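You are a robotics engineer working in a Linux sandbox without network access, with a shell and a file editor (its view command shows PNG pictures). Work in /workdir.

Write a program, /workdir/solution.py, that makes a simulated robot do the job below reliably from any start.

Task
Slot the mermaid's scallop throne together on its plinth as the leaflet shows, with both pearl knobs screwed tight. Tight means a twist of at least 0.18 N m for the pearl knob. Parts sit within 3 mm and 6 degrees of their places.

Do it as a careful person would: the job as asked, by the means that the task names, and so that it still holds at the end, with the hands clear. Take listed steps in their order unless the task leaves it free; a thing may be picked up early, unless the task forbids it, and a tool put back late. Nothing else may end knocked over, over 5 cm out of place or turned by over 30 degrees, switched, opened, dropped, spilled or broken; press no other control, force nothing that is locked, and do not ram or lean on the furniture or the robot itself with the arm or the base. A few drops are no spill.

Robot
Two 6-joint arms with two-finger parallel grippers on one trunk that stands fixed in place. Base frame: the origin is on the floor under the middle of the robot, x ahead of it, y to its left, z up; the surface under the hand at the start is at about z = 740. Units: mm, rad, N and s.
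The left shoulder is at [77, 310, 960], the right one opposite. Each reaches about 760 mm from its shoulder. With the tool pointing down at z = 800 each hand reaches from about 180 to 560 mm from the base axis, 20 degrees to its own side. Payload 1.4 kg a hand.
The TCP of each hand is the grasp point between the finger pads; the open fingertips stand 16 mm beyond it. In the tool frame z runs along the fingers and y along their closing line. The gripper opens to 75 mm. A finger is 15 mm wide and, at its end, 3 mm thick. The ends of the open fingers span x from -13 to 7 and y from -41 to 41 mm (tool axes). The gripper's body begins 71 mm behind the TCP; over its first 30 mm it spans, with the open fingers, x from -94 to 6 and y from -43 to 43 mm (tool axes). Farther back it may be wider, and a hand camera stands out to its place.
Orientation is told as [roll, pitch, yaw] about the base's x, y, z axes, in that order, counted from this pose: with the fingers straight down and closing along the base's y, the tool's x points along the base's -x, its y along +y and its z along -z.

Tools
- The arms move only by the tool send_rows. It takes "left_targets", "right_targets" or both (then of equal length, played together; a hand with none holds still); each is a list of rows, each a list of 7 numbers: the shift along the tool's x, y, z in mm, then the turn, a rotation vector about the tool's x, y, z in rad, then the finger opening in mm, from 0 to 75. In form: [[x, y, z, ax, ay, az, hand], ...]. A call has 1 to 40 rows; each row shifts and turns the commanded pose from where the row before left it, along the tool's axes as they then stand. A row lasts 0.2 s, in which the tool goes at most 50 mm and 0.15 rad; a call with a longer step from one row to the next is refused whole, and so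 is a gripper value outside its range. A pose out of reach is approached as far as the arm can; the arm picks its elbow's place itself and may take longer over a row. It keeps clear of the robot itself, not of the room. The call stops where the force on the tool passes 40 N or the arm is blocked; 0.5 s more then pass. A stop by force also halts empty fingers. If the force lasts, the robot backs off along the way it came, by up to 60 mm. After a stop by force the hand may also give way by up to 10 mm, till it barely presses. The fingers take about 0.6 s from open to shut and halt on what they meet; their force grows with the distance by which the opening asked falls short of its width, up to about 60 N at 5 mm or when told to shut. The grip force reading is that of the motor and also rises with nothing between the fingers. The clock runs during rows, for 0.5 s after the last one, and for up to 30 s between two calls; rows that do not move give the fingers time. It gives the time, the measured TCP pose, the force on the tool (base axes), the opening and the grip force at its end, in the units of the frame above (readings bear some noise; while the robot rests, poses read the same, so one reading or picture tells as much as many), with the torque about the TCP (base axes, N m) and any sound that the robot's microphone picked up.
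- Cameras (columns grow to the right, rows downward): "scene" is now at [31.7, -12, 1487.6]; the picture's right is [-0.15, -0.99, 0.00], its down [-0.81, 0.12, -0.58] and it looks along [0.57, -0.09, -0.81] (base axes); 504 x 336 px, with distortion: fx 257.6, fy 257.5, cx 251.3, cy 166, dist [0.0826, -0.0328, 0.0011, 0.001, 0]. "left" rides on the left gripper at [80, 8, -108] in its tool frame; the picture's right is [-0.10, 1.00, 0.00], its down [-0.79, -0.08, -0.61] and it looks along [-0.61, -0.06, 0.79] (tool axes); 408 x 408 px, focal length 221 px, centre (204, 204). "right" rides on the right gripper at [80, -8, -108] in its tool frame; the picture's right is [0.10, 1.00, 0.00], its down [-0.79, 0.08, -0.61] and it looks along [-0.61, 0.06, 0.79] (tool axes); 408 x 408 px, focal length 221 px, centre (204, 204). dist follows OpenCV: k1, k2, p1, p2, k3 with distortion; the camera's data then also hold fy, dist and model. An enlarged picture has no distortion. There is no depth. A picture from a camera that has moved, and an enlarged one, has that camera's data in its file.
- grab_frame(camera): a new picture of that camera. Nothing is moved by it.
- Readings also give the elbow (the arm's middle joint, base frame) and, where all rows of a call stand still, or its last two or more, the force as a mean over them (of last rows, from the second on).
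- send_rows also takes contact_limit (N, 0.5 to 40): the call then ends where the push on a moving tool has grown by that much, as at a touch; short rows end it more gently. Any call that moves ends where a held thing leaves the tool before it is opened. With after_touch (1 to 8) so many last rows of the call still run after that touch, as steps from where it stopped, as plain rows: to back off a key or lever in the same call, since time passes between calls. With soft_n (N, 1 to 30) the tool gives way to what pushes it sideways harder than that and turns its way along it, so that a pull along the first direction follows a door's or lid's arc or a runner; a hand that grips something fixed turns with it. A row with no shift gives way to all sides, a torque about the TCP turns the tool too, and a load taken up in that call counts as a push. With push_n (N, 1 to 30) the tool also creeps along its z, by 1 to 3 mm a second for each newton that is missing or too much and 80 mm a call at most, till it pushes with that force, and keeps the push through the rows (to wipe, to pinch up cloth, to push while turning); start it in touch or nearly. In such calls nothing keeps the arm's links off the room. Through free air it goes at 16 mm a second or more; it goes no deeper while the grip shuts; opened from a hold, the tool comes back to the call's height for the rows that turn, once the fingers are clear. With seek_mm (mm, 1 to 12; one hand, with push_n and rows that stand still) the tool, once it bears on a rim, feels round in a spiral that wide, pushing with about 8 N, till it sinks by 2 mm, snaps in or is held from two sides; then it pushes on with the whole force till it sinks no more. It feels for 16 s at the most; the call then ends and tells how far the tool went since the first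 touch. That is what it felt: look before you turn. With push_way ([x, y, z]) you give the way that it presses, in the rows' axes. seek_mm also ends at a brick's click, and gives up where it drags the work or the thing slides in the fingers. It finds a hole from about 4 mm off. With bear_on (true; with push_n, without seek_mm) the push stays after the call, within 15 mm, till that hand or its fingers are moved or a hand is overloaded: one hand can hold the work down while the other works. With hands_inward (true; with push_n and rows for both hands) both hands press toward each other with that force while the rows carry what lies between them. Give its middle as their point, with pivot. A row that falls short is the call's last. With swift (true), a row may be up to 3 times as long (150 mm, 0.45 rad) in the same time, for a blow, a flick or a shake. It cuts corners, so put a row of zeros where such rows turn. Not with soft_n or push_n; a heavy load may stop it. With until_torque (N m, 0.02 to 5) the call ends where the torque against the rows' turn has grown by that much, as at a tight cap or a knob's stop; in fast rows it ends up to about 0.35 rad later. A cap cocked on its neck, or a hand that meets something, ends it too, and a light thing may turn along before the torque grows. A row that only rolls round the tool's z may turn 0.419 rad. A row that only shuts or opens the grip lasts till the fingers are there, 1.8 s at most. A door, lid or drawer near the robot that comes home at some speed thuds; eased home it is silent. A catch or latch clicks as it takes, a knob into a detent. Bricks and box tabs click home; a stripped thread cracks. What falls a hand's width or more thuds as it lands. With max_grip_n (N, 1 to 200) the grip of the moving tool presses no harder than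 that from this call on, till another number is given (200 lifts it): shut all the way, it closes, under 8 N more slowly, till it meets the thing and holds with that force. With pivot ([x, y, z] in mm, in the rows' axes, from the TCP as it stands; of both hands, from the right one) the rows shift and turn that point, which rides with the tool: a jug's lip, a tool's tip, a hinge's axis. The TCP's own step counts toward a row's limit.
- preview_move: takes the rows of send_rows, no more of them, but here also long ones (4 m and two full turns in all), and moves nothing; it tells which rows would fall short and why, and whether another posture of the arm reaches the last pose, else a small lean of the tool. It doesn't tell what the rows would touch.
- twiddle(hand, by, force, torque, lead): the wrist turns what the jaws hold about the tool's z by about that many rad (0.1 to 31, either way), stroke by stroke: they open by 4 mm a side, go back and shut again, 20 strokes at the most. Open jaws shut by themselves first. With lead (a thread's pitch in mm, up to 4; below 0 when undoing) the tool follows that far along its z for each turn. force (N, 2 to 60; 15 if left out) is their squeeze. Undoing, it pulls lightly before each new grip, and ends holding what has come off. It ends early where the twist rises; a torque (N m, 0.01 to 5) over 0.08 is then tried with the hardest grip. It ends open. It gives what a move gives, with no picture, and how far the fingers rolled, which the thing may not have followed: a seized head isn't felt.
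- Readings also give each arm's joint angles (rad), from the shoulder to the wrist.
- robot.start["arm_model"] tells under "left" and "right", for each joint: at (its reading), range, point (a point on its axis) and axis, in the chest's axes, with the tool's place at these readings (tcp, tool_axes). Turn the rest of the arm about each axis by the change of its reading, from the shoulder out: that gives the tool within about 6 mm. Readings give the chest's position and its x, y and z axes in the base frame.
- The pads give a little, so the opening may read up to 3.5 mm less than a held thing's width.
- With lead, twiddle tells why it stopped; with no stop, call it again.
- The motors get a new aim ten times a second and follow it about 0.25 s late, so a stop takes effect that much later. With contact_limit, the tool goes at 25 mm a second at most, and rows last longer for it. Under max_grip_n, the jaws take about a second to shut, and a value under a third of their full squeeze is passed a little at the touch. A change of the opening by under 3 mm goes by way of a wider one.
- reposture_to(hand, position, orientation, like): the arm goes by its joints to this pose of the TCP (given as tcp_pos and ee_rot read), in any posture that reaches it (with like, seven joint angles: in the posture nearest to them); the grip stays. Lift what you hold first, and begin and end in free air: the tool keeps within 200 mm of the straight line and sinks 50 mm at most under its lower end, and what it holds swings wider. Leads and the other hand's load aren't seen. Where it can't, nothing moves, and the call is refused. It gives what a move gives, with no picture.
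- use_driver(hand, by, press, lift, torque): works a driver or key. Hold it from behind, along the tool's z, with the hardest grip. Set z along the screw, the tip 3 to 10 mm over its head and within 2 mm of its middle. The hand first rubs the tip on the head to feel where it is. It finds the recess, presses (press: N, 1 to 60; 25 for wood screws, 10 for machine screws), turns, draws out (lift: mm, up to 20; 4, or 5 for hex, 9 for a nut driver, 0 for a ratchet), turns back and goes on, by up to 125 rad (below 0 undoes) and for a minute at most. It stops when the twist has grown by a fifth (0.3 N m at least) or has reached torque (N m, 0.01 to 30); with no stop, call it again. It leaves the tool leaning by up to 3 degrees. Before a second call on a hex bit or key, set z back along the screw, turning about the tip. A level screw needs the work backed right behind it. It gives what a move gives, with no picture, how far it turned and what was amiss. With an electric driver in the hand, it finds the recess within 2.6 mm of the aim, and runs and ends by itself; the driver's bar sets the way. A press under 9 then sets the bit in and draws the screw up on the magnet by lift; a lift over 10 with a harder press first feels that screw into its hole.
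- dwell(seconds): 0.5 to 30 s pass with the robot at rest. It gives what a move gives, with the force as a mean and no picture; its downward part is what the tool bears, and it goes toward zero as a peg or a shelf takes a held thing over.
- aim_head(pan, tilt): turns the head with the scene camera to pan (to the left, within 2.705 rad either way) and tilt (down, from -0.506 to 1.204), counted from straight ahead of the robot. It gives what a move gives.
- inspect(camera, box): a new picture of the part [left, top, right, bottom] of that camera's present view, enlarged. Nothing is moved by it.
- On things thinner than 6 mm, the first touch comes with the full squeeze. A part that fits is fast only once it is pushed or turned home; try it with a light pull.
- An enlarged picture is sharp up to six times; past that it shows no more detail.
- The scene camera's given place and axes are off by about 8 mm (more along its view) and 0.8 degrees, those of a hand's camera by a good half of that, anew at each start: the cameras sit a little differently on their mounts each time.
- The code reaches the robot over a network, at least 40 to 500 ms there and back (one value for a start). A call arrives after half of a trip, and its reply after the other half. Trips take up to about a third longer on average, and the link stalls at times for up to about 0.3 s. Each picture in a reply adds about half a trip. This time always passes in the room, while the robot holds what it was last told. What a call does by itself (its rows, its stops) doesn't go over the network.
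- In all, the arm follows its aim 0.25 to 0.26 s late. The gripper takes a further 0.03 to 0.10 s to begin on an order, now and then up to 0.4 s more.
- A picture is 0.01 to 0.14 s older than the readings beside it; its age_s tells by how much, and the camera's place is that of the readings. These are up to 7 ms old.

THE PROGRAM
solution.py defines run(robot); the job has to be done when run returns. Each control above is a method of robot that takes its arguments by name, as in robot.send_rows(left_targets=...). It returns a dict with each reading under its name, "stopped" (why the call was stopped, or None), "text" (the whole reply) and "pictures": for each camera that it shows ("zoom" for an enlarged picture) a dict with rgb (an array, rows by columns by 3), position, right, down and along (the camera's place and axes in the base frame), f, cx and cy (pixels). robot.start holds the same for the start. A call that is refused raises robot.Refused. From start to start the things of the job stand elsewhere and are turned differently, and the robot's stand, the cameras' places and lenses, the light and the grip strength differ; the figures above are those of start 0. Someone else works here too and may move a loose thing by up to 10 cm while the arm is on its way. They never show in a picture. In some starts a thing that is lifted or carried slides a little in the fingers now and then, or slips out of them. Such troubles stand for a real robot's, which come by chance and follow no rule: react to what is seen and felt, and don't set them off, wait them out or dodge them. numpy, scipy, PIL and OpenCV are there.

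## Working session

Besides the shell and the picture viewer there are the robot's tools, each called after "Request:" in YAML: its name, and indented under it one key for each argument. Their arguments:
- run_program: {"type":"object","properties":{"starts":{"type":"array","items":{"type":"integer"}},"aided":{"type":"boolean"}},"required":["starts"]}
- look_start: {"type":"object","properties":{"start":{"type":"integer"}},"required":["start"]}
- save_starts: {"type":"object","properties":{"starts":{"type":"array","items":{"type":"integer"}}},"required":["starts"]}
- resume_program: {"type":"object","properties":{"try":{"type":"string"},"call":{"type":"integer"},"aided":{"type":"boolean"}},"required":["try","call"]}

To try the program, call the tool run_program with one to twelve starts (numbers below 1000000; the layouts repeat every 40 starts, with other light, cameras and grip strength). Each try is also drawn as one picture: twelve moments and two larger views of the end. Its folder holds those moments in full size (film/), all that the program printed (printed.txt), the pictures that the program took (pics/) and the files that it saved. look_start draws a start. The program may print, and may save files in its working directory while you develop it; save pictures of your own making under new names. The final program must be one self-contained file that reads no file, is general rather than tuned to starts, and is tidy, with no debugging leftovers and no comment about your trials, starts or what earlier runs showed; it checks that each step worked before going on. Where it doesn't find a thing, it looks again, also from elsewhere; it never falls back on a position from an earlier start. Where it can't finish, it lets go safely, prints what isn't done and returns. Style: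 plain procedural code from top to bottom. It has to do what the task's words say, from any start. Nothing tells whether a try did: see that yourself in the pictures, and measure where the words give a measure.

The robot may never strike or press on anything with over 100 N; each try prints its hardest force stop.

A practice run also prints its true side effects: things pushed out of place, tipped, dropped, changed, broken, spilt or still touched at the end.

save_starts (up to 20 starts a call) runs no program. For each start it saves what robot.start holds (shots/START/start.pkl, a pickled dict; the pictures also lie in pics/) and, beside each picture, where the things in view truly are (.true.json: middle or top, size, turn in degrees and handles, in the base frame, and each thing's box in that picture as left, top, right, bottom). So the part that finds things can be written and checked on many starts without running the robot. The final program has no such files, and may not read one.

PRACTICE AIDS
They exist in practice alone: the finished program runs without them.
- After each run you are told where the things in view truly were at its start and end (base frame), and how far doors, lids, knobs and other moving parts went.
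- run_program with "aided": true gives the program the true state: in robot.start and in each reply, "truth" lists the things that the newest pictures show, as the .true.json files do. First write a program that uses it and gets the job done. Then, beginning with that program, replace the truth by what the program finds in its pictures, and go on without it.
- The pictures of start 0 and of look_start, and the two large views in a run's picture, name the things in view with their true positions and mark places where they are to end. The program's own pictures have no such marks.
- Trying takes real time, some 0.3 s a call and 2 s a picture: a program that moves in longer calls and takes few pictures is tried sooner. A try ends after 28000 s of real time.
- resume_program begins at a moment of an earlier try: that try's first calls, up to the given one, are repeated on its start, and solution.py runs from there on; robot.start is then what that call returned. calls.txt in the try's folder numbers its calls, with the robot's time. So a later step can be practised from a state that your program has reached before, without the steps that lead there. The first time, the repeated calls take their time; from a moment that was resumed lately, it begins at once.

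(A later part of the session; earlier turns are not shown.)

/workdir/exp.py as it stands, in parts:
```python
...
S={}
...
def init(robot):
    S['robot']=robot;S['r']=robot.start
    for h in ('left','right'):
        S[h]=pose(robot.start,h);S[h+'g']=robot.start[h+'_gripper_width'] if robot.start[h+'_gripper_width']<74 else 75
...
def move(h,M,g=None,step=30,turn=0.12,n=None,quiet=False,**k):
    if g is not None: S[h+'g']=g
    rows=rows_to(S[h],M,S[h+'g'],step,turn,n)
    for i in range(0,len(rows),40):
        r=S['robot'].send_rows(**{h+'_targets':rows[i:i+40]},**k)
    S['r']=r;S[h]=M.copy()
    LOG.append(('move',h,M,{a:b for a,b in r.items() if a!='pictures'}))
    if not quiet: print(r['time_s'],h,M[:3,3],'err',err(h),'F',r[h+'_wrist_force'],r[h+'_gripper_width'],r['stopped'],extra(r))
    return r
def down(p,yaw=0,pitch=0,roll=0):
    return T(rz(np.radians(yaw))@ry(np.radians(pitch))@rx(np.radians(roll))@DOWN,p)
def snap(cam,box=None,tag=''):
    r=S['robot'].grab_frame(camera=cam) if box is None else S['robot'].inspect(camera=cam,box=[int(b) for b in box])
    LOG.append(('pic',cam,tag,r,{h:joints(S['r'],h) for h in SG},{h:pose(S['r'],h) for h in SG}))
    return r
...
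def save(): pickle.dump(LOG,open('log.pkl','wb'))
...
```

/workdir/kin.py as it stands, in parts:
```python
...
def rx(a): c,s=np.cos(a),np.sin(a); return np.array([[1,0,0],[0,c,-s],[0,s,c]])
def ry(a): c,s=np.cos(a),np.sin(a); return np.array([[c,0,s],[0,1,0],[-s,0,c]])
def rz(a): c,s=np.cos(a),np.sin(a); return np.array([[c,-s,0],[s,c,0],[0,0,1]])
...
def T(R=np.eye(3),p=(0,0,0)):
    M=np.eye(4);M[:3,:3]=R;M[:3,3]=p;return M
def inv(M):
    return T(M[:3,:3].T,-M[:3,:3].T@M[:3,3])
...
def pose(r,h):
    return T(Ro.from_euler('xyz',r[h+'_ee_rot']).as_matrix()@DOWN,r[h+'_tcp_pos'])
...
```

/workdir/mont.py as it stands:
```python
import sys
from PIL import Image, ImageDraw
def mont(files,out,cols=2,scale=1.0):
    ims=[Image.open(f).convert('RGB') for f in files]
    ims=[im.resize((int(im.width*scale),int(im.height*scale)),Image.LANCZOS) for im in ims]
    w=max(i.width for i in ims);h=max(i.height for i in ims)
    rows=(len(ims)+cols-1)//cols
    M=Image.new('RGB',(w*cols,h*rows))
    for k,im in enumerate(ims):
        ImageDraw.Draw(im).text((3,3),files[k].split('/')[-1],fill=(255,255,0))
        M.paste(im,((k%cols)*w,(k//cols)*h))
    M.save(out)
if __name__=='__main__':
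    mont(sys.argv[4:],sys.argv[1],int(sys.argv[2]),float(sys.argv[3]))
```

View /workdir/v/a.png

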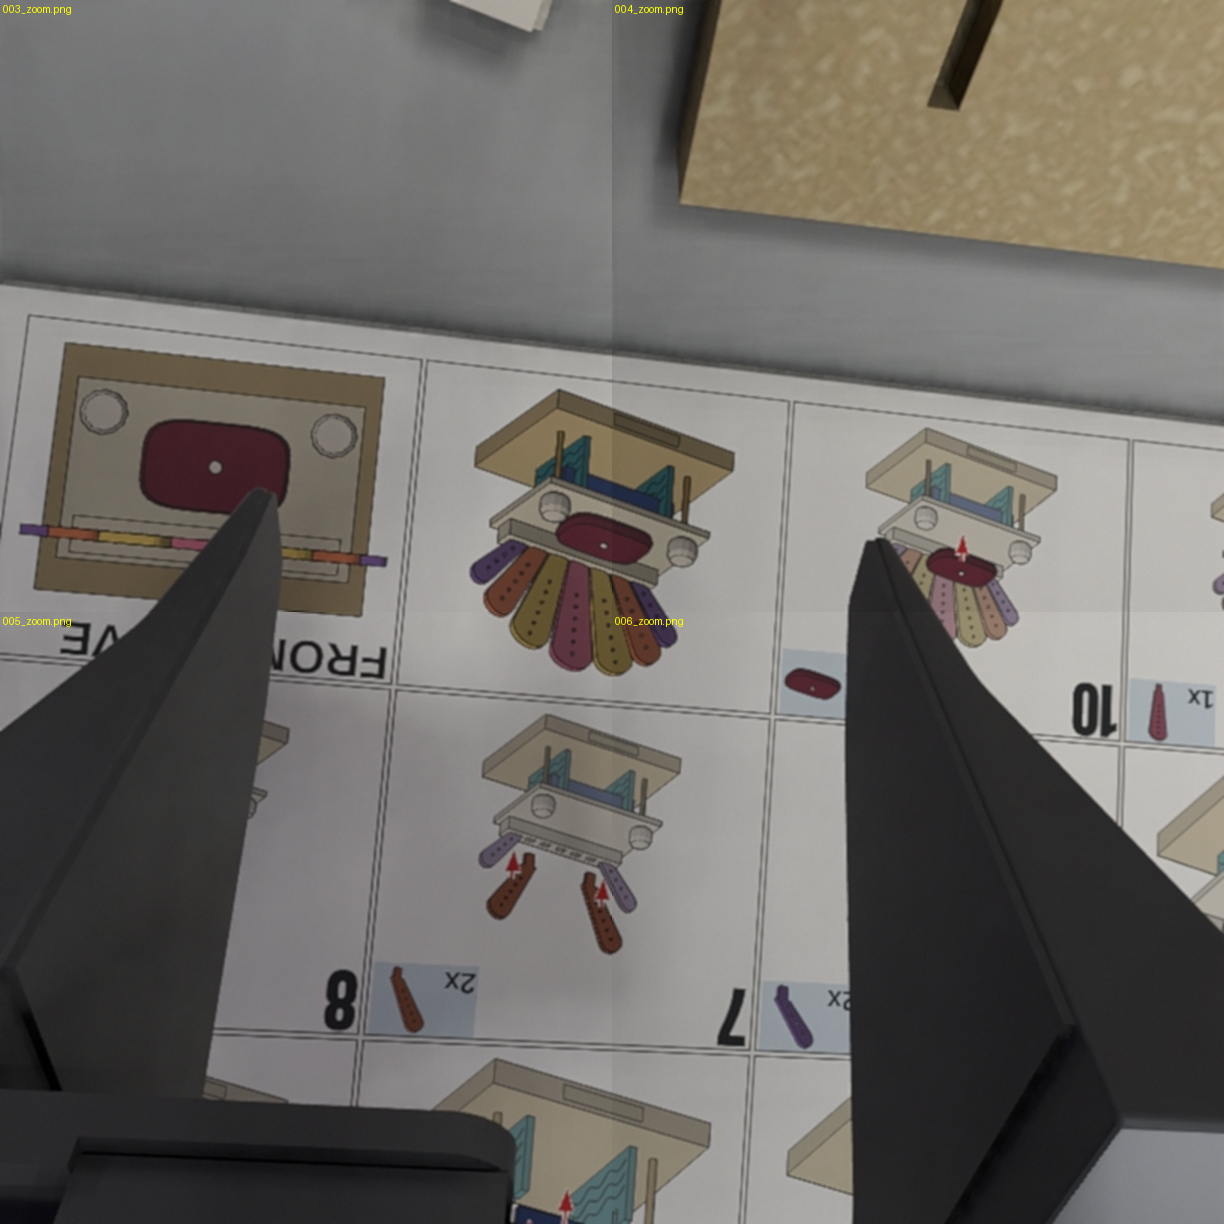

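View /workdir/v/b.png

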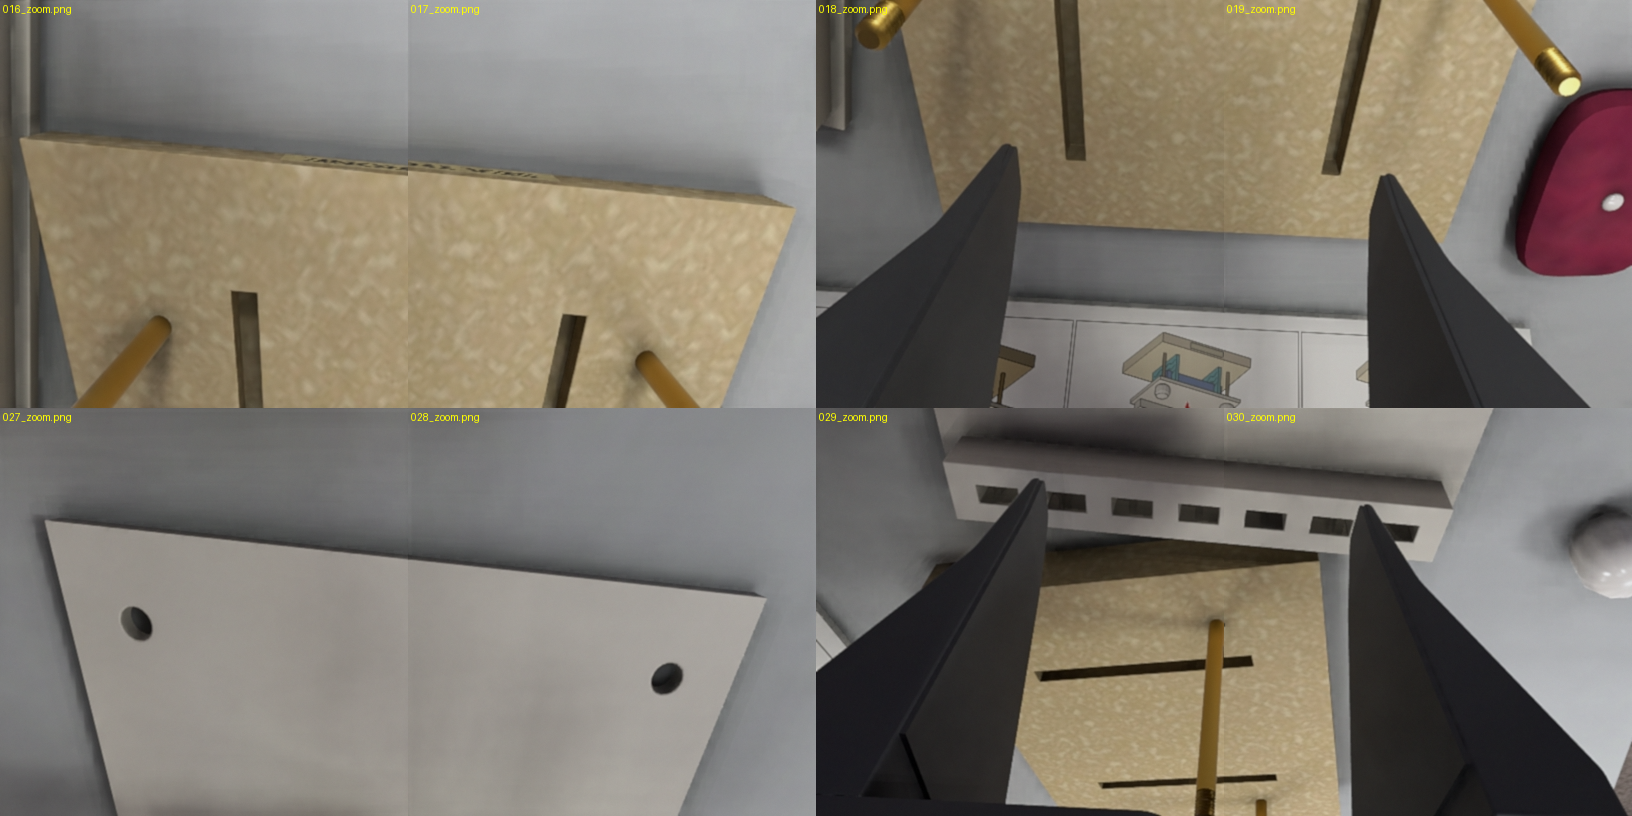

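View /workdir/v/c.png

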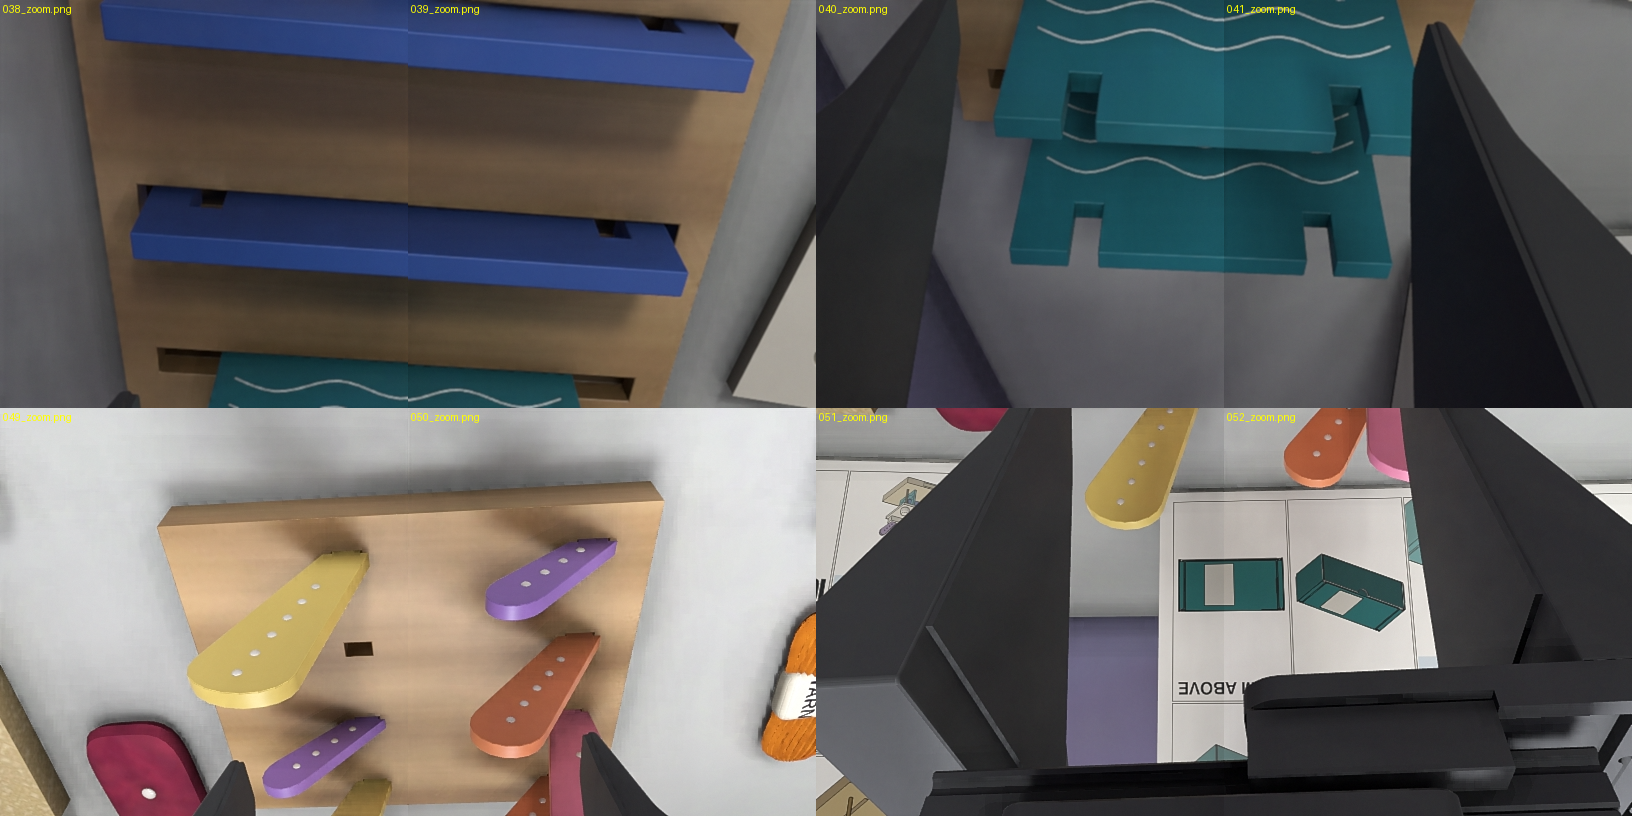

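```bash
cd /workdir; cat > meas.py <<'EOF'
"""offline parametric edge bundle fit for measuring parts"""
from kin import *
import cv2,pickle
from scipy.optimize import least_squares
from scipy.ndimage import map_coordinates
from scipy.spatial import ConvexHull
from PIL import Image
np.set_printoptions(precision=2,suppress=True,linewidth=200)
def X6(v): return T(Ro.from_rotvec(v[3:]).as_matrix(),v[:3])
def V6(M): return np.r_[M[:3,3],Ro.from_matrix(M[:3,:3]).as_rotvec()]
def pics(run):
    out=[]
    for e in pickle.load(open(f'/workdir/runs/{run}/log.pkl','rb')):
        if e[0]=='pic':
            p=dict(list(e[3]['pictures'].values())[0]);p['cam']=e[1];p['tag']=e[2];p['q']=e[4];p['M']=e[5];p['truth']=e[3].get('truth')
            R=Ro.from_matrix(np.c_[p['right'],p['down'],p['along']]).as_matrix()
            p['C']=T(R,p['position']);out.append(p)
    return out
def proj(p,Cinv,P):
    v=P@Cinv[:3,:3].T+Cinv[:3,3]
    return v[:,:2]/v[:,2:]*p['f']+(p['cx']-.5,p['cy']-.5)
def back(p,C,uv,z):
    d=C[:3,:3]@np.r_[(np.array(uv)+.5-(p['cx'],p['cy']))/p['f'],1]
    return C[:3,3]+d*(z-C[2,3])/d[2]
def seg(a,b,n1,n2,n=10,pol=0):
    a,b=np.array(a,float),np.array(b,float);t=(np.arange(n)+1)/(n+1)
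    return np.c_[a+t[:,None]*(b-a),np.tile(np.r_[(b-a)/np.linalg.norm(b-a),n1,n2,pol],(n,1))]
def rect(x0,x1,y0,y1,z,n=(10,10),hole=False,up=1):
    Z=(0,0,up);c=[(x0,y0,z),(x1,y0,z),(x1,y1,z),(x0,y1,z)];N=[(0,-1,0),(1,0,0),(0,1,0),(-1,0,0)]
    return np.vstack([seg(c[i],c[(i+1)%4],Z if up>0 else N[i],Z if hole else N[i],n[i%2],1 if hole else 0) for i in range(4)])
def circle(c,r,n=16,pol=1):
    a=np.arange(n)*2*np.pi/n;z=np.zeros(n)
    return np.c_[c[0]+r*np.cos(a),c[1]+r*np.sin(a),z+c[2],-np.sin(a),np.cos(a),z,z,z,z+1,z,z,z+1,z+pol]
def box(x0,x1,y0,y1,z0,z1): return [(x,y,z) for x in(x0,x1) for y in(y0,y1) for z in(z0,z1)]
def hidden(P,eye,solids,shrink=0.4):
    out=np.zeros(len(P),bool)
    for s in solids:
        E=ConvexHull(np.array(s,float)).equations
        a=P@E[:,:3].T+E[:,3]+shrink;b=(eye-P)@E[:,:3].T
        with np.errstate(all='ignore'): t=-a/b
        t0=np.where(b<0,t,0).max(1).clip(0);t1=np.where(b>0,t,1).min(1).clip(None,1)
        out|=t0<t1
    return out
def search(p,u,n,R,pol=None,thr=4):
    if 'img' not in p: p['img']=cv2.GaussianBlur(p['rgb'].astype(np.float32),(0,0),0.7)
    t=np.arange(-R-1,R+1.01,.5);tg=n[:,::-1]*(1,-1)
    pr=0
    for k in(-2,-1,0,1,2):
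        xy=(u[:,None]+t[None,:,None]*n[:,None]+k*tg[:,None]).astype(np.float32)
        pr=pr+cv2.remap(p['img'],xy[...,0],xy[...,1],cv2.INTER_LINEAR,borderMode=cv2.BORDER_REPLICATE)/5
    d=pr[:,2:]-pr[:,:-2];g=np.linalg.norm(d,axis=2);t=t[1:-1]
    if pol is not None: g=np.where(d.sum(2)*pol[:,None]<0,0,g)
    pk=(g[:,1:-1]>=g[:,2:])&(g[:,1:-1]>=g[:,:-2])
    s=np.where(pk,np.sqrt(g[:,1:-1])*np.exp(-(t[1:-1]/R)**2),0);k=s.argmax(1)+1;i=np.arange(len(u))
    a,b,c=g[i,k-1],g[i,k],g[i,k+1]
    return t[k]+.25*(a-c)/np.minimum(a-2*b+c,-1e-6),(b>thr)&(s.max(1)>0)
def bundle(views,groups,model,par,free,Rs=(8,5,3,2,2),out=None,dark=True,fixcam=False):
    """views: pics; groups: group id per view; each view has 'X' = object in camera frame. model(par,eye)->(edges,solids)"""
    G=sorted(set(groups));X={g:views[groups.index(g)]['X'].copy() for g in G}
    for R in Rs:
        obs=[]
        for p,g in zip(views,groups):
            eye=inv(X[g])[:3,3];E,so=model(par,eye)
            u=proj(p,X[g],E[:,:3]);d=proj(p,X[g],E[:,:3]+.01*E[:,3:6])-u;d/=np.linalg.norm(d,axis=1)[:,None];n=d[:,::-1]*(1,-1)
            v=eye-E[:,:3];H,W=p['rgb'].shape[:2]
            ok=(((v*E[:,6:9]).sum(1)>0)|((v*E[:,9:12]).sum(1)>0))&(u>4).all(1)&(u<(W-5,H-5)).all(1)&~hidden(E[:,:3],eye,so)&((E[:,:3]@X[g][2,:3]+X[g][2,3])>10)
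            if 'mask' in p: ok&=~p['mask'][u[:,1].astype(int).clip(0,H-1),u[:,0].astype(int).clip(0,W-1)]
            i=np.nonzero(ok)[0]
            if len(i)==0: obs.append((i,u[i],n[i],eye));continue
            t,good=search(p,u[i],n[i],R*max(1,p['f']/500)**.5,E[i,12]*p.get('psign',1))
            i=i[good];obs.append((i,u[i]+t[good,None]*n[i],n[i],eye))
        def res(x):
            q=dict(par);q.update(zip(free,x[:len(free)]));r=[]
            Es={}
            for p,g,(i,m,n,eye) in zip(views,groups,obs):
                if g not in Es: Es[g]=model(q,eye)[0]
                k=len(free)+6*G.index(g)
                r.append(((proj(p,X[g]@X6(x[k:k+6]*(1,1,1,.01,.01,.01)),Es[g][i,:3])-m)*n).sum(1))
            return np.concatenate(r+[x[len(free):]*(1e3 if fixcam else .02),(x[:len(free)]-[par[k] for k in free])*.02])
        s=least_squares(res,np.r_[[par[k] for k in free],np.zeros(6*len(G))],loss='cauchy',f_scale=max(.4,R/5),max_nfev=12)
        par=dict(par);par.update(zip(free,s.x[:len(free)]))
        for j,g in enumerate(G): X[g]=X[g]@X6(s.x[len(free)+6*j:][:6]*(1,1,1,.01,.01,.01))
    for p,g in zip(views,groups): p['X']=X[g]
    print('n',len(s.fun),'med',np.median(abs(s.fun)).round(2),{k:round(float(par[k]),2) for k in free})
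    if out:
        ims=[]
        for p,g,o in zip(views,groups,obs):
            im=cv2.resize(p['rgb'],None,fx=1.5,fy=1.5);E=model(par,o[3])[0]
            for u in proj(p,X[g],E[o[0],:3]): cv2.circle(im,tuple(int(a) for a in (u+.5)*1.5),1,(255,0,0),-1)
            ims.append(im)
        show(ims,out)
    return par
def show(ims,out,cols=None,width=1500):
    cols=cols or int(np.ceil(np.sqrt(len(ims)*1.4)));cols=min(cols,len(ims))
    h=max(i.shape[0] for i in ims);w=max(i.shape[1] for i in ims);M=np.zeros((h*((len(ims)-1)//cols+1),w*cols,3),np.uint8)
    for k,i in enumerate(ims): M[k//cols*h:,k%cols*w:][:i.shape[0],:i.shape[1]]=i
    if M.shape[1]>width: M=cv2.resize(M,None,fx=width/M.shape[1],fy=width/M.shape[1],interpolation=cv2.INTER_AREA)
    Image.fromarray(M).save(out)
def coarse(p,model,par,R=30,rolls=range(-6,7,2),scales=(0.96,1,1.04)):
    X=p['X'];eye=inv(X)[:3,3];E,so=model(par,eye);v=eye-E[:,:3]
    E=E[(((v*E[:,6:9]).sum(1)>0)|((v*E[:,9:12]).sum(1)>0))&~hidden(E[:,:3],eye,so)]
    im=cv2.GaussianBlur(p['rgb'].astype(np.float32),(0,0),1.2);gx=cv2.Sobel(im,-1,1,0)/8;gy=cv2.Sobel(im,-1,0,1)/8
    mag=np.sqrt((gx**2+gy**2).sum(2))
    maps=[np.pad(cv2.GaussianBlur((((gx*np.cos(a)+gy*np.sin(a))**2).sum(2)/(mag**2+1e-6))**4*mag/(mag+5),(0,0),1),2*R) for a in np.arange(12)*np.pi/12]
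    best=(-1,);H,W=mag.shape
    for a in rolls:
      for sc in scales:
        Y=T(rz(np.radians(a)))@X;Y[:3,3]*=sc
        u=proj(p,Y,E[:,:3]);d=proj(p,Y,E[:,:3]+.01*E[:,3:6])-u;k=np.round((np.arctan2(d[:,1],d[:,0])+np.pi/2)*12/np.pi).astype(int)%12
        acc=np.zeros((2*R+1,2*R+1))
        for (x,y),kk in zip(np.round(u).astype(int),k):
            if -R<=x<W+R-1 and -R<=y<H+R-1: acc+=maps[kk][y+R:y+3*R+1,x+R:x+3*R+1]
        j=np.unravel_index(acc.argmax(),acc.shape)
        if acc.max()>best[0]: best=(acc.max(),T(ry((j[1]-R)/p['f'])@rx(-(j[0]-R)/p['f']))@Y)
    return best[1]
def fingermask(p):
    g=cv2.GaussianBlur(p['rgb'].astype(np.float32),(0,0),1);m=((g.max(2)<95)&(g.max(2)-g.min(2)<14)).astype(np.uint8)
    m=cv2.morphologyEx(m,cv2.MORPH_OPEN,np.ones((5,5),np.uint8));n,l=cv2.connectedComponents(m)
    m=np.isin(l,[k for k in set(l[-3]) if k]).astype(np.uint8)
    return cv2.dilate(m,np.ones((9,9),np.uint8))>0
def groups(V):
    g=[];k=-1;last=None
    for p in V:
        if last is None or abs(p['C']-last).max()>.5: k+=1
        last=p['C'];g.append(k)
    return g
EOF
cat > m1.py <<'EOF'
from meas import *
def plinth(a,eye):
    h=a['h'];E=[rect(-95,95,-75,75,h,(30,24)),rect(-95,95,-75,75,0,(14,10),up=-1)]
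    so=[box(-95,95,-75,75,0,h)]
    for s in(-1,1):
        r=rect(s*a['sx']-a['sw']/2,s*a['sx']+a['sw']/2,a['sy']-a['sl']/2,a['sy']+a['sl']/2,h,(3,24),True);r[:,12]=1;E.append(r)
        c=np.array([s*a['px'],a['py'],0]);d=(eye-c)*(1,1,0);d/=np.linalg.norm(d);n=np.array([-d[1],d[0],0])
        for k in(-1,1): E.append(seg(c+k*n*a['pr']+(0,0,h+5),c+k*n*a['pr']+(0,0,84),d,d,12))
        E.append(circle((c[0],c[1],a['top']),a['tr'],10,0))
        so.append(box(c[0]-2,c[0]+2,c[1]-2,c[1]+2,h,95))
    return np.vstack(E),so
if __name__=='__main__':
    V=[p for p in pics('004_start0')[:4]+pics('005_start0') if p['tag'] in('','pl','pl2','pl3')]
    par=dict(h=16,sx=45,sw=7,sy=0,sl=91,px=69,py=-36,pr=3,top=97,tr=2.2)
    W=T(rz(np.radians(-102)),(508,-123,740));G=groups(V)
    for p,g in zip(V,G):
        p['mask']=fingermask(p)
        if p['f']<230: p['X']=inv(p['C'])@W;X=coarse(p,plinth,par)
        p['X']=X
    par=bundle(V,G,plinth,par,list(par),Rs=(10,7,5,3,2,2),out='v/a.png')
    for p in V:
        if p['f']<230:
            Ct=W@inv(p['X']);D=Ct@inv(p['C']);tc=(D@p['M']['right'])[:3,3]-p['M']['right'][:3,3]
            print(p['q']['right'],'cam',Ct[:3,3]-p['C'][:3,3],'tcp',tc,np.degrees(V6(D)[3:]))
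EOF
time python3 m1.py
```

```text
n 2355 med 0.14 {'h': 0.14, 'sx': 45.01, 'sw': -6.72, 'sy': 0.03, 'sl': 90.77, 'px': 68.04, 'py': -34.95, 'pr': 2.77, 'top': 75.75, 'tr': 1.45}
[0.42 0.7  1.13 1.32 1.57 0.63] cam [ -7.32   4.72 -24.15] tcp [ -4.15   5.68 -21.87] [ 1.31 -1.79 -1.07]
[0.35 1.07 0.6  1.47 1.57 0.56] cam [ -7.17   6.12 -23.4 ] tcp [ -2.3    7.74 -19.88] [ 1.51 -2.67 -0.85]
[0.33 1.15 0.46 1.54 1.58 0.54] cam [ 13.29   2.46 -12.74] tcp [17.81  6.86 -9.68] [ 3.02 -2.48 -0.9 ]
[0.34 1.11 0.61 1.41 1.58 0.54] cam [ -9.55   2.94 -26.6 ] tcp [ -7.05   3.53 -24.77] [ 1.05 -1.43 -0.98]
[ 0.42  0.96  0.84  1.34  1.58 -0.94] cam [-12.26  -5.69 -25.84] tcp [ -7.93  -3.14 -23.49] [ 1.48 -1.55 -1.04]
real	1m28.644s
user	1m33.313s
sys	0m0.783s
```

View /workdir/v/a.png

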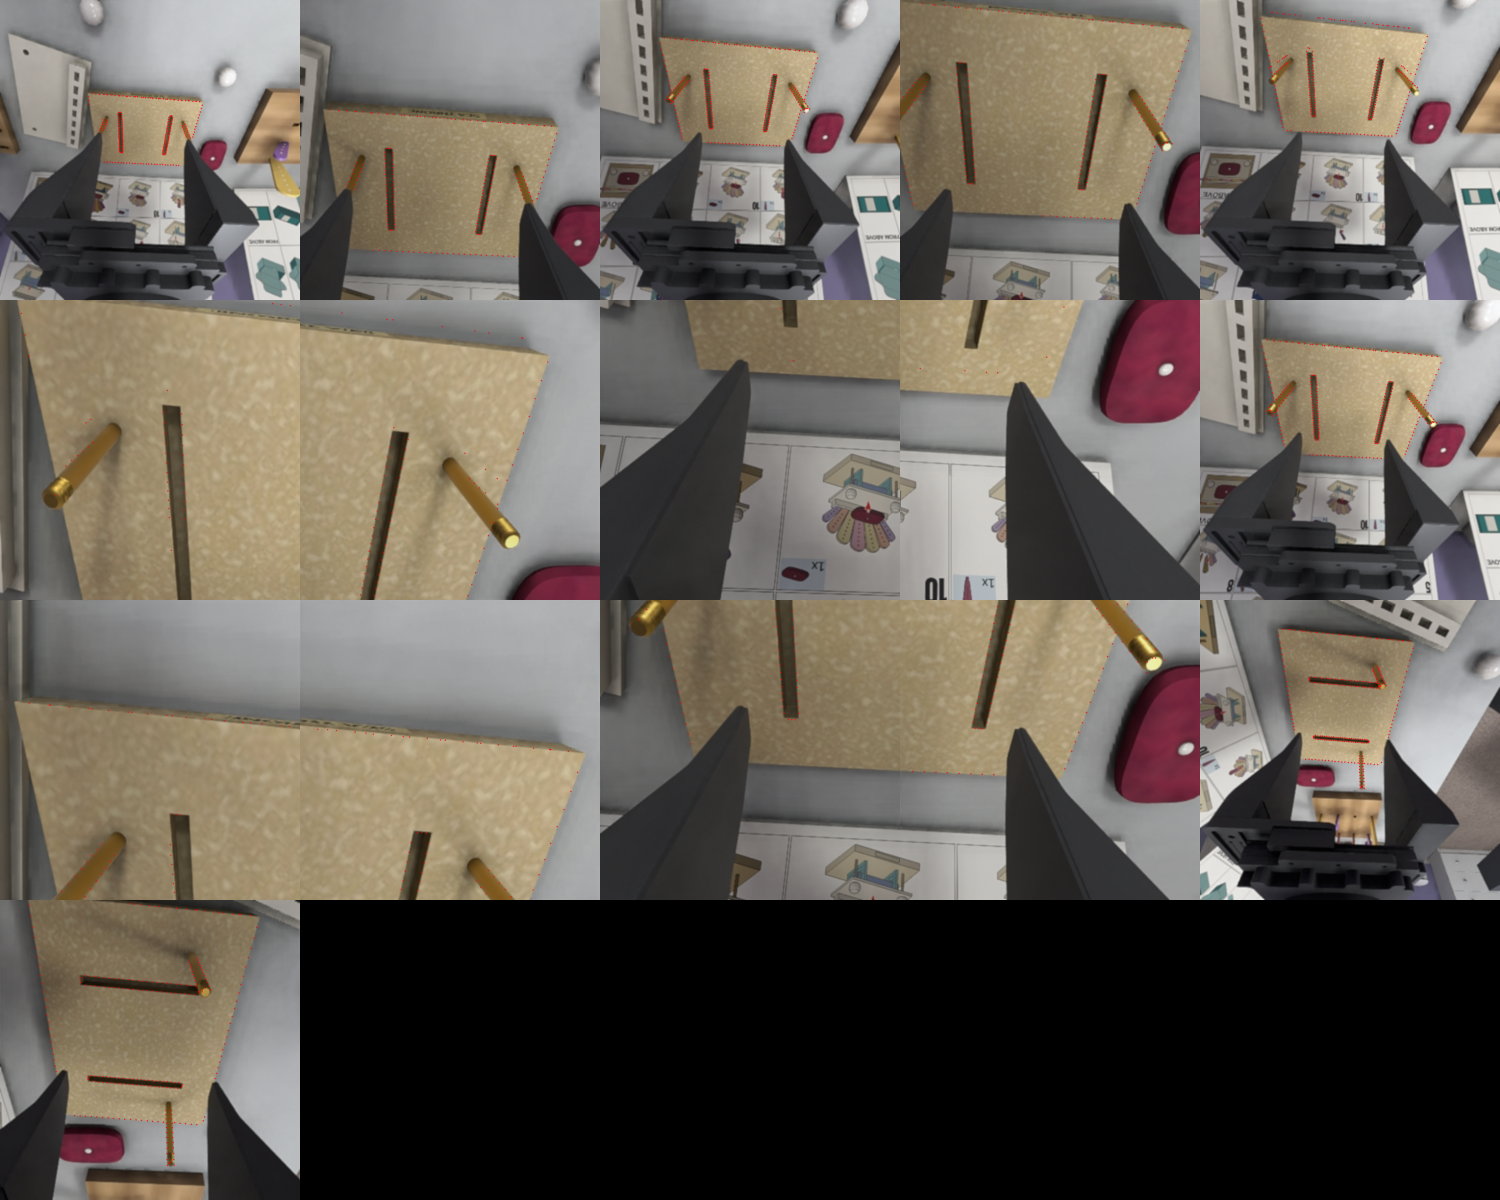

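```bash
cd /workdir; python3 - <<'EOF'
s=open('meas.py').read()
s=s.replace("d.sum(2)*pol[:,None]<0","d.sum(2)*pol[:,None]>0")
s=s.replace("""            Es={}
            for p,g,(i,m,n,eye) in zip(views,groups,obs):
                if g not in Es: Es[g]=model(q,eye)[0]
                k=len(free)+6*G.index(g)
                r.append(((proj(p,X[g]@X6(x[k:k+6]*(1,1,1,.01,.01,.01)),Es[g][i,:3])-m)*n).sum(1))
""","""            for p,g,(i,m,n,eye) in zip(views,groups,obs):
                k=len(free)+6*G.index(g);E0,dE=lin[g]
                r.append(((proj(p,X[g]@X6(x[k:k+6]*(1,1,1,.01,.01,.01)),E0[i]+dE[i]@(x[:len(free)]-x0))-m)*n).sum(1))
""")
s=s.replace("""        def res(x):
""","""        lin={};x0=np.array([par[k] for k in free],float)
        for g,o in zip(groups,obs):
            if g not in lin:
                E0=model(par,o[3])[0][:,:3];dE=np.zeros((len(E0),3,len(free)))
                for j,k in enumerate(free): dE[...,j]=(model({**par,k:par[k]+.01},o[3])[0][:,:3]-E0)/.01
                lin[g]=E0,dE
        def res(x):
""")
open('meas.py','w').write(s)
s=open('m1.py').read()
s=s.replace("h=16,sx=45,sw=7,sy=0,sl=91,px=69,py=-36","h=18,sx=45,sw=6.8,sy=0,sl=90.8,px=68,py=-35").replace("Rs=(10,7,5,3,2,2)","Rs=(4,3,2,2)").replace("out='v/a.png'","out=None")
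s=s.replace("    par=bundle(","    bundle(V,G,plinth,par,[],Rs=(10,7,5))\n    par=bundle(")
open('m1.py','w').write(s)
EOF
export OMP_NUM_THREADS=1 OPENBLAS_NUM_THREADS=1; time python3 m1.py
cat > m2.py <<'EOF'
from meas import *
def seat(a,eye):
    h=a['h'];H=a['H'];x=a['cl']/2;y0=a['cy']-a['cw']/2;y1=a['cy']+a['cw']/2
    E=[rect(-85,85,-55,55,h,(30,24)),rect(-85,85,-55,55,0,(14,10),up=-1),rect(-x,x,y0,y1,H,(30,5)),rect(-x,x,y0,y1,h,(14,3),up=-1)]
    so=[box(-85,85,-55,55,0,h),box(-x,x,y0,y1,h,H)]
    for k in range(-3,4):
        c=np.sign(k)*a['x%d'%abs(k)] if k else 0
        E.append(rect(c-a['ml']/2,c+a['ml']/2,a['my']-a['mw']/2,a['my']+a['mw']/2,H,(5,3),True))
    for s in(-1,1): E.append(circle((s*a['px'],a['py'],h),a['pr'],20,1))
    return np.vstack(E),so
if __name__=='__main__':
    V=pics('004_start0')[6:10]+[p for p in pics('005_start0') if p['tag'] in('seat','seat2')]
    par=dict(h=5,H=23,cl=156,cy=40,cw=18,x1=21,x2=42,x3=63,ml=13,my=40,mw=6.8,px=68,py=-35,pr=4)
    W=T(rz(np.radians(-26)),(426,-270,740));G=groups(V)
    for p,g in zip(V,G):
        p['mask']=fingermask(p)
        if p['f']<230: p['X']=inv(p['C'])@W;X=coarse(p,seat,par)
        p['X']=X
    bundle(V,G,seat,par,[],Rs=(10,7,5))
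    par=bundle(V,G,seat,par,list(par),Rs=(7,5,4,3,2,2),out='v/a.png')
    for p in V:
        if p['f']<230:
            Ct=W@inv(p['X']);D=Ct@inv(p['C']);tc=(D@p['M']['right'])[:3,3]-p['M']['right'][:3,3]
            print(p['q']['right'],'cam',Ct[:3,3]-p['C'][:3,3],'tcp',tc,np.degrees(V6(D)[3:]))
EOF
time python3 m2.py
```

```text
n 2408 med 0.24 {}
n 2412 med 0.13 {'h': 18.92, 'sx': 45.04, 'sw': 6.76, 'sy': 0.05, 'sl': 90.77, 'px': 68.11, 'py': -34.89, 'pr': 2.75, 'top': 96.02, 'tr': 2.0}
[0.42 0.7  1.13 1.32 1.57 0.63] cam [-7.22  4.8  -5.18] tcp [-4.11  5.73 -2.94] [ 1.3  -1.75 -1.08]
[0.35 1.07 0.6  1.47 1.57 0.56] cam [-6.86  6.08 -4.33] tcp [-2.15  7.73 -0.94] [ 1.52 -2.58 -0.85]
[0.33 1.15 0.46 1.54 1.58 0.54] cam [3.58 5.43 2.65] tcp [13.92  8.12 10.67] [ 2.15 -5.73 -0.85]
[0.34 1.11 0.61 1.41 1.58 0.54] cam [-9.7   2.86 -7.86] tcp [-7.12  3.5  -5.98] [ 1.05 -1.47 -0.95]
[ 0.42  0.96  0.84  1.34  1.58 -0.94] cam [-12.12  -5.86  -7.04] tcp [-7.83 -3.24 -4.65] [ 1.51 -1.51 -1.06]
n 2183 med 0.46 {}
n 2161 med 0.12 {'h': 0.05, 'H': 15.78, 'cl': 155.96, 'cy': 40.05, 'cw': 22.0, 'x1': 21.0, 'x2': 42.03, 'x3': 63.02, 'ml': 12.68, 'my': 40.07, 'mw': 6.69, 'px': 68.0, 'py': -35.04, 'pr': 3.69}
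[0.03 0.6  1.54 1.01 1.57 0.48] cam [ -6.06   4.39 -11.79] tcp [-2.21  4.59 -9.12] [ 0.63 -2.26 -0.74]
[ 0.17  0.55  1.61  0.99  1.57 -0.87] cam [-12.67  -3.84 -12.33] tcp [-7.99 -2.14 -9.68] [ 1.19 -1.93 -0.85]
[ 0.21  0.63  1.69  0.81  1.57 -0.91] cam [-12.77  -3.41 -12.03] tcp [-8.41 -1.44 -9.36] [ 1.24 -1.92 -0.61]
[0.04 0.72 1.47 0.95 1.58 0.49] cam [ -6.41   4.19 -11.51] tcp [-2.45  5.14 -8.87] [ 0.94 -2.29 -0.58]
real	0m11.926s
user	0m11.344s
sys	0m0.509s

real	0m8.062s
user	0m7.757s
sys	0m0.348s
```

View /workdir/v/a.png

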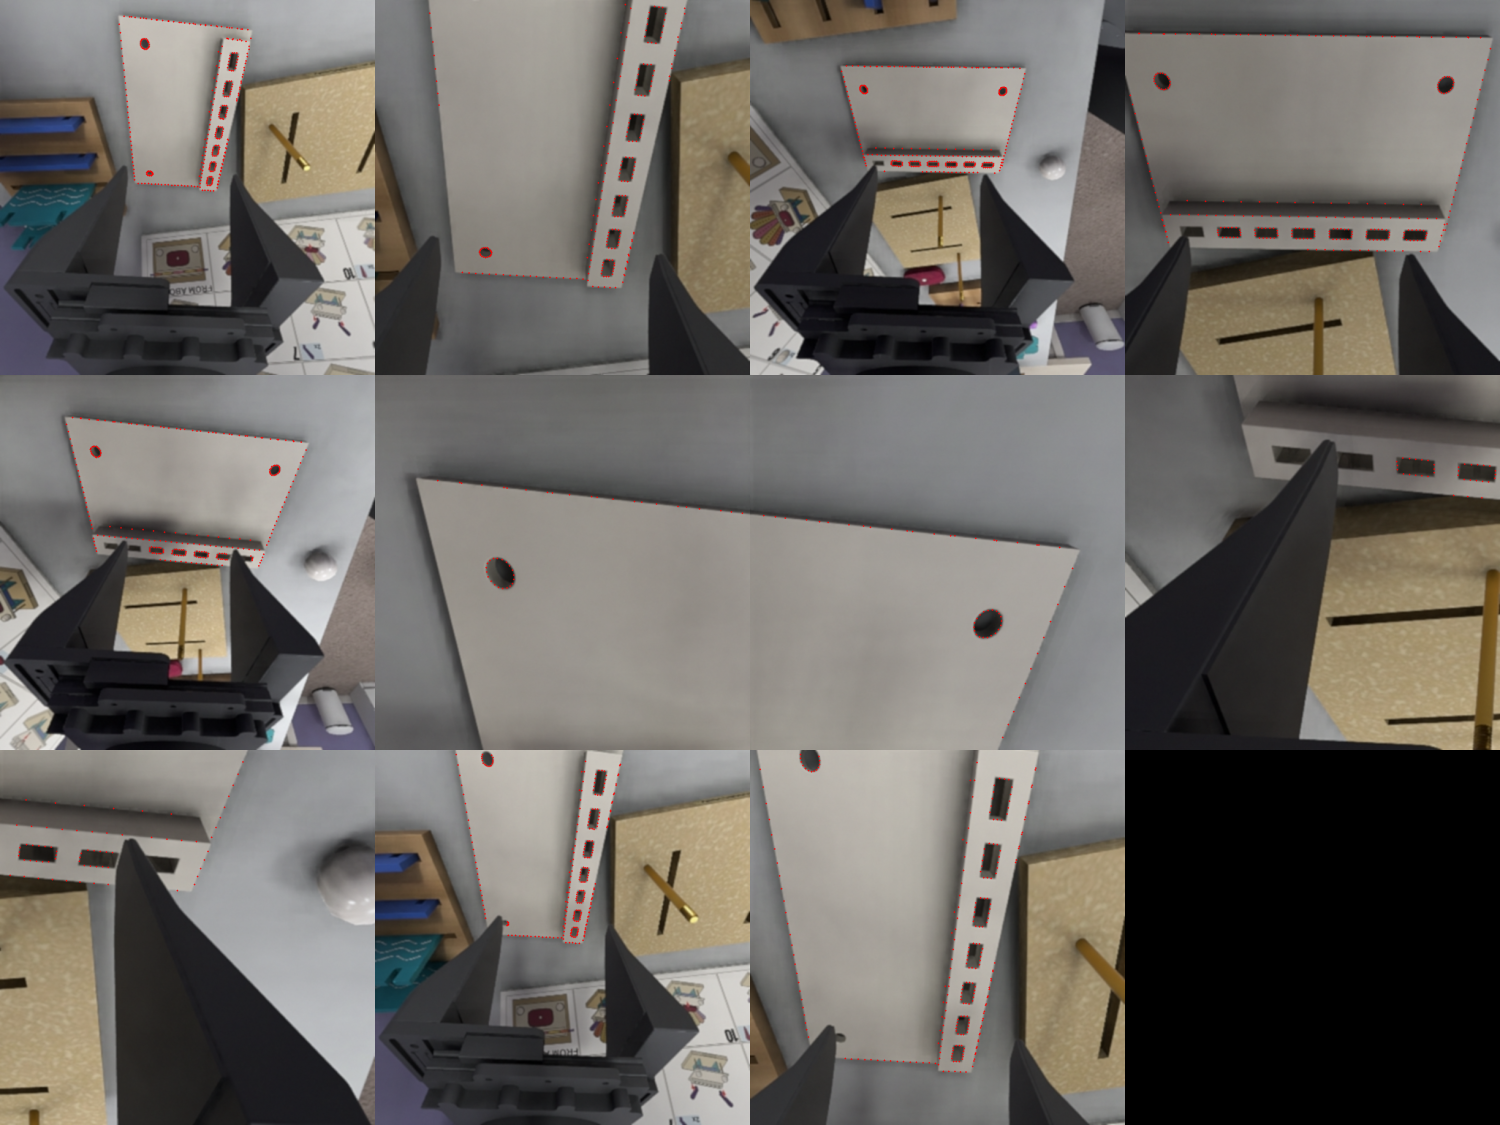

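```bash
cd /workdir
cat > solution.py <<'EOF'
import sys;sys.path.append('/workdir')
from exp import *
def run(robot):
    init(robot)
    def rep(*names):
        r=snap('scene')
        for t in r['truth']:
            if any(n in t['name'] for n in names): print('   ',t)
    robot.aim_head(pan=-0.1,tilt=0.9)
    h='right'
    # gripper side views
    move('left',down((330,230,950),-60,-60),g=30)
    move(h,down((400,-30,930),0),g=30)
    snap('left',tag='g1');snap('scene',(200,60,380,230),'g1')
    move(h,down((400,-30,930),85))
    snap('left',tag='g2');snap('scene',(200,60,380,230),'g2')
    move('left',down((330,250,950),0,0),g=0)
    # plinth push
    move(h,down((415,-103,860),-12),g=0)
    move(h,down((415,-103,768),-12))
    rep('plinth')
    move(h,down((445,-109,768),-12),step=3,contact_limit=15)
    rep('plinth')
    S[h]=pose(S['r'],h)
    move(h,T(p=(-20,0,0))@S[h])
    move(h,T(p=(-60,-100,150))@S[h])
    h='left'
    move(h,down((435,215,900),-9),g=0)
    move(h,down((435,215,768),-9))
    rep('rib','rack')
    move(h,down((470,209,768),-9),step=3,contact_limit=15)
    rep('rib','rack')
    move(h,T(p=(-20,0,0))@S[h])
    move(h,T(p=(-60,50,150))@S[h])
    save()
EOF
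```

```text
(no output)
```

Request:
run_program:
  starts: [0]
  aided: true

```text
start 0: the program ran to its end; ended at 33 s after 23 calls; force stops 0; side effects: none; picture: runs/006_start0/film.png
truly, at the start (base frame, mm): throne plinth middle [508.0, -123.0, 789.0], turned -102.0 degrees; teal side panel middle [441.0, -441.0, 783.0], turned -110.0 degrees; blue cross rail middle [362.0, -412.0, 763.0], turned -110.0 degrees; teal side panel middle [480.0, -456.0, 783.0], turned -110.0 degrees; blue cross rail middle [401.0, -427.0, 763.0], turned -110.0 degrees; throne seat middle [426.0, -270.0, 751.0], turned -26.0 degrees; pink shell rib middle [580.0, 255.0, 808.0], turned -99.0 degrees; yellow shell rib middle [603.0, 131.0, 803.0], turned -99.0 degrees; yellow shell rib middle [479.0, 151.0, 803.0], turned -99.0 degrees; orange shell rib middle [535.0, 240.0, 792.0], turned -99.0 degrees; orange shell rib middle [618.0, 227.0, 792.0], turned -99.0 degrees; purple shell rib middle [562.0, 138.0, 780.0], turned -99.0 degrees; purple shell rib middle [494.0, 250.0, 780.0], turned -99.0 degrees; red velvet cushion middle [592.0, 18.0, 749.0], turned -7.0 degrees; pearl knob middle [422.0, 21.0, 752.0], turned 107.0 degrees; pearl knob middle [319.0, -160.0, 752.0], turned 179.0 degrees
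truly, at the end (base frame, mm): throne plinth middle [508.0, -123.0, 789.0], turned -102.0 degrees; teal side panel middle [441.0, -441.0, 783.0], turned -110.0 degrees; blue cross rail middle [362.0, -412.0, 763.0], turned -110.0 degrees; teal side panel middle [480.0, -456.0, 783.0], turned -110.0 degrees; blue cross rail middle [401.0, -427.0, 763.0], turned -110.0 degrees; throne seat middle [426.0, -270.0, 751.0], turned -26.0 degrees; pink shell rib middle [580.0, 255.0, 808.0], turned -99.0 degrees; yellow shell rib middle [603.0, 131.0, 803.0], turned -99.0 degrees; yellow shell rib middle [479.0, 151.0, 803.0], turned -99.0 degrees; orange shell rib middle [536.0, 240.0, 792.0], turned -99.0 degrees; orange shell rib middle [618.0, 227.0, 792.0], turned -99.0 degrees; purple shell rib middle [562.0, 138.0, 780.0], turned -99.0 degrees; purple shell rib middle [494.0, 250.0, 780.0], turned -99.0 degrees; red velvet cushion middle [592.0, 18.0, 749.0], turned -7.0 degrees; pearl knob middle [422.0, 21.0, 752.0], turned 107.0 degrees; pearl knob middle [319.0, -160.0, 752.0], turned 179.0 degrees
-1.1] 0.1 None []
27.2 left [435. 215. 768.] err [10.2  -2.8  16.3  -0.7  -2.62  0.11] F [-1.9, -0.2, 5.2] 0.1 None []
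    {'name': 'pink shell rib', 'centre': [580.0, 255.0, 808.0], 'size': [41.0, 6.0, 124.0], 'yaw': -99.0, 'tilt': 0, 'foot_top_z': [746.0, 869.0]}
    {'name': 'yellow shell rib', 'centre': [603.0, 131.0, 803.0], 'size': [51.0, 6.0, 115.0], 'yaw': -99.0, 'tilt': 2, 'foot_top_z': [744.0, 861.0]}
    {'name': 'yellow shell rib', 'centre': [479.0, 151.0, 803.0], 'size': [51.0, 6.0, 115.0], 'yaw': -99.0, 'tilt': 2, 'foot_top_z': [744.0, 861.0]}
    {'name': 'orange shell rib', 'centre': [538.0, 239.0, 792.0], 'size': [59.0, 6.0, 94.0], 'yaw': -99.0, 'tilt': 6, 'foot_top_z': [743.0, 841.0]}
    {'name': 'orange shell rib', 'centre': [618.0, 227.0, 792.0], 'size': [59.0, 6.0, 94.0], 'yaw': -99.0, 'tilt': 2, 'foot_top_z': [744.0, 840.0]}
    {'name': 'purple shell rib', 'centre': [562.0, 138.0, 780.0], 'size': [54.0, 6.0, 68.0], 'yaw': -99.0, 'tilt': 2, 'foot_top_z': [744.0, 815.0]}
    {'name': 'purple shell rib', 'centre': [494.0, 250.0, 780.0], 'size': [54.0, 6.0, 68.0], 'yaw': -99.0, 'tilt': 2, 'foot_top_z': [744.0, 815.0]}
30.4 left [470. 209. 768.] err [-15.9    2.7   24.4    0.57   2.93   0.4 ] F [-7.7, 0.1, 9.9] 0.1 None []
    {'name': 'pink shell rib', 'centre': [580.0, 255.0, 808.0], 'size': [41.0, 6.0, 124.0], 'yaw': -99.0, 'tilt': 0, 'foot_top_z': [746.0, 869.0]}
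    {'name': 'yellow shell rib', 'centre': [603.0, 131.0, 803.0], 'size': [51.0, 6.0, 115.0], 'yaw': -99.0, 'tilt': 2, 'foot_top_z': [744.0, 861.0]}
    {'name': 'yellow shell rib', 'centre': [479.0, 151.0, 803.0], 'size': [51.0, 6.0, 115.0], 'yaw': -99.0, 'tilt': 2, 'foot_top_z': [744.0, 861.0]}
    {'name': 'orange shell rib', 'centre': [541.0, 238.0, 792.0], 'size': [59.0, 6.0, 94.0], 'yaw': -99.0, 'tilt': 10, 'foot_top_z': [742.0, 841.0]}
    {'name': 'orange shell rib', 'centre': [618.0, 227.0, 792.0], 'size': [59.0, 6.0, 94.0], 'yaw': -99.0, 'tilt': 2, 'foot_top_z': [744.0, 840.0]}
    {'name': 'purple shell rib', 'centre': [562.0, 138.0, 780.0], 'size': [54.0, 6.0, 68.0], 'yaw': -99.0, 'tilt': 2, 'foot_top_z': [744.0, 815.0]}
    {'name': 'purple shell rib', 'centre': [494.0, 250.0, 780.0], 'size': [54.0, 6.0, 68.0], 'yaw': -99.0, 'tilt': 2, 'foot_top_z': [744.0, 815.0]}
31.3 left [450. 209. 768.] err [ 4.9  -0.1  19.3  -0.32 -1.28  0.18] F [0.9, 0.0, 7.9] 0.1 None []
33.1 left [390. 259. 918.] err [-0.1   0.5  -2.7   0.02  0.11  0.06] F [1.0, -0.3, -0.8] 0.1 None []
```

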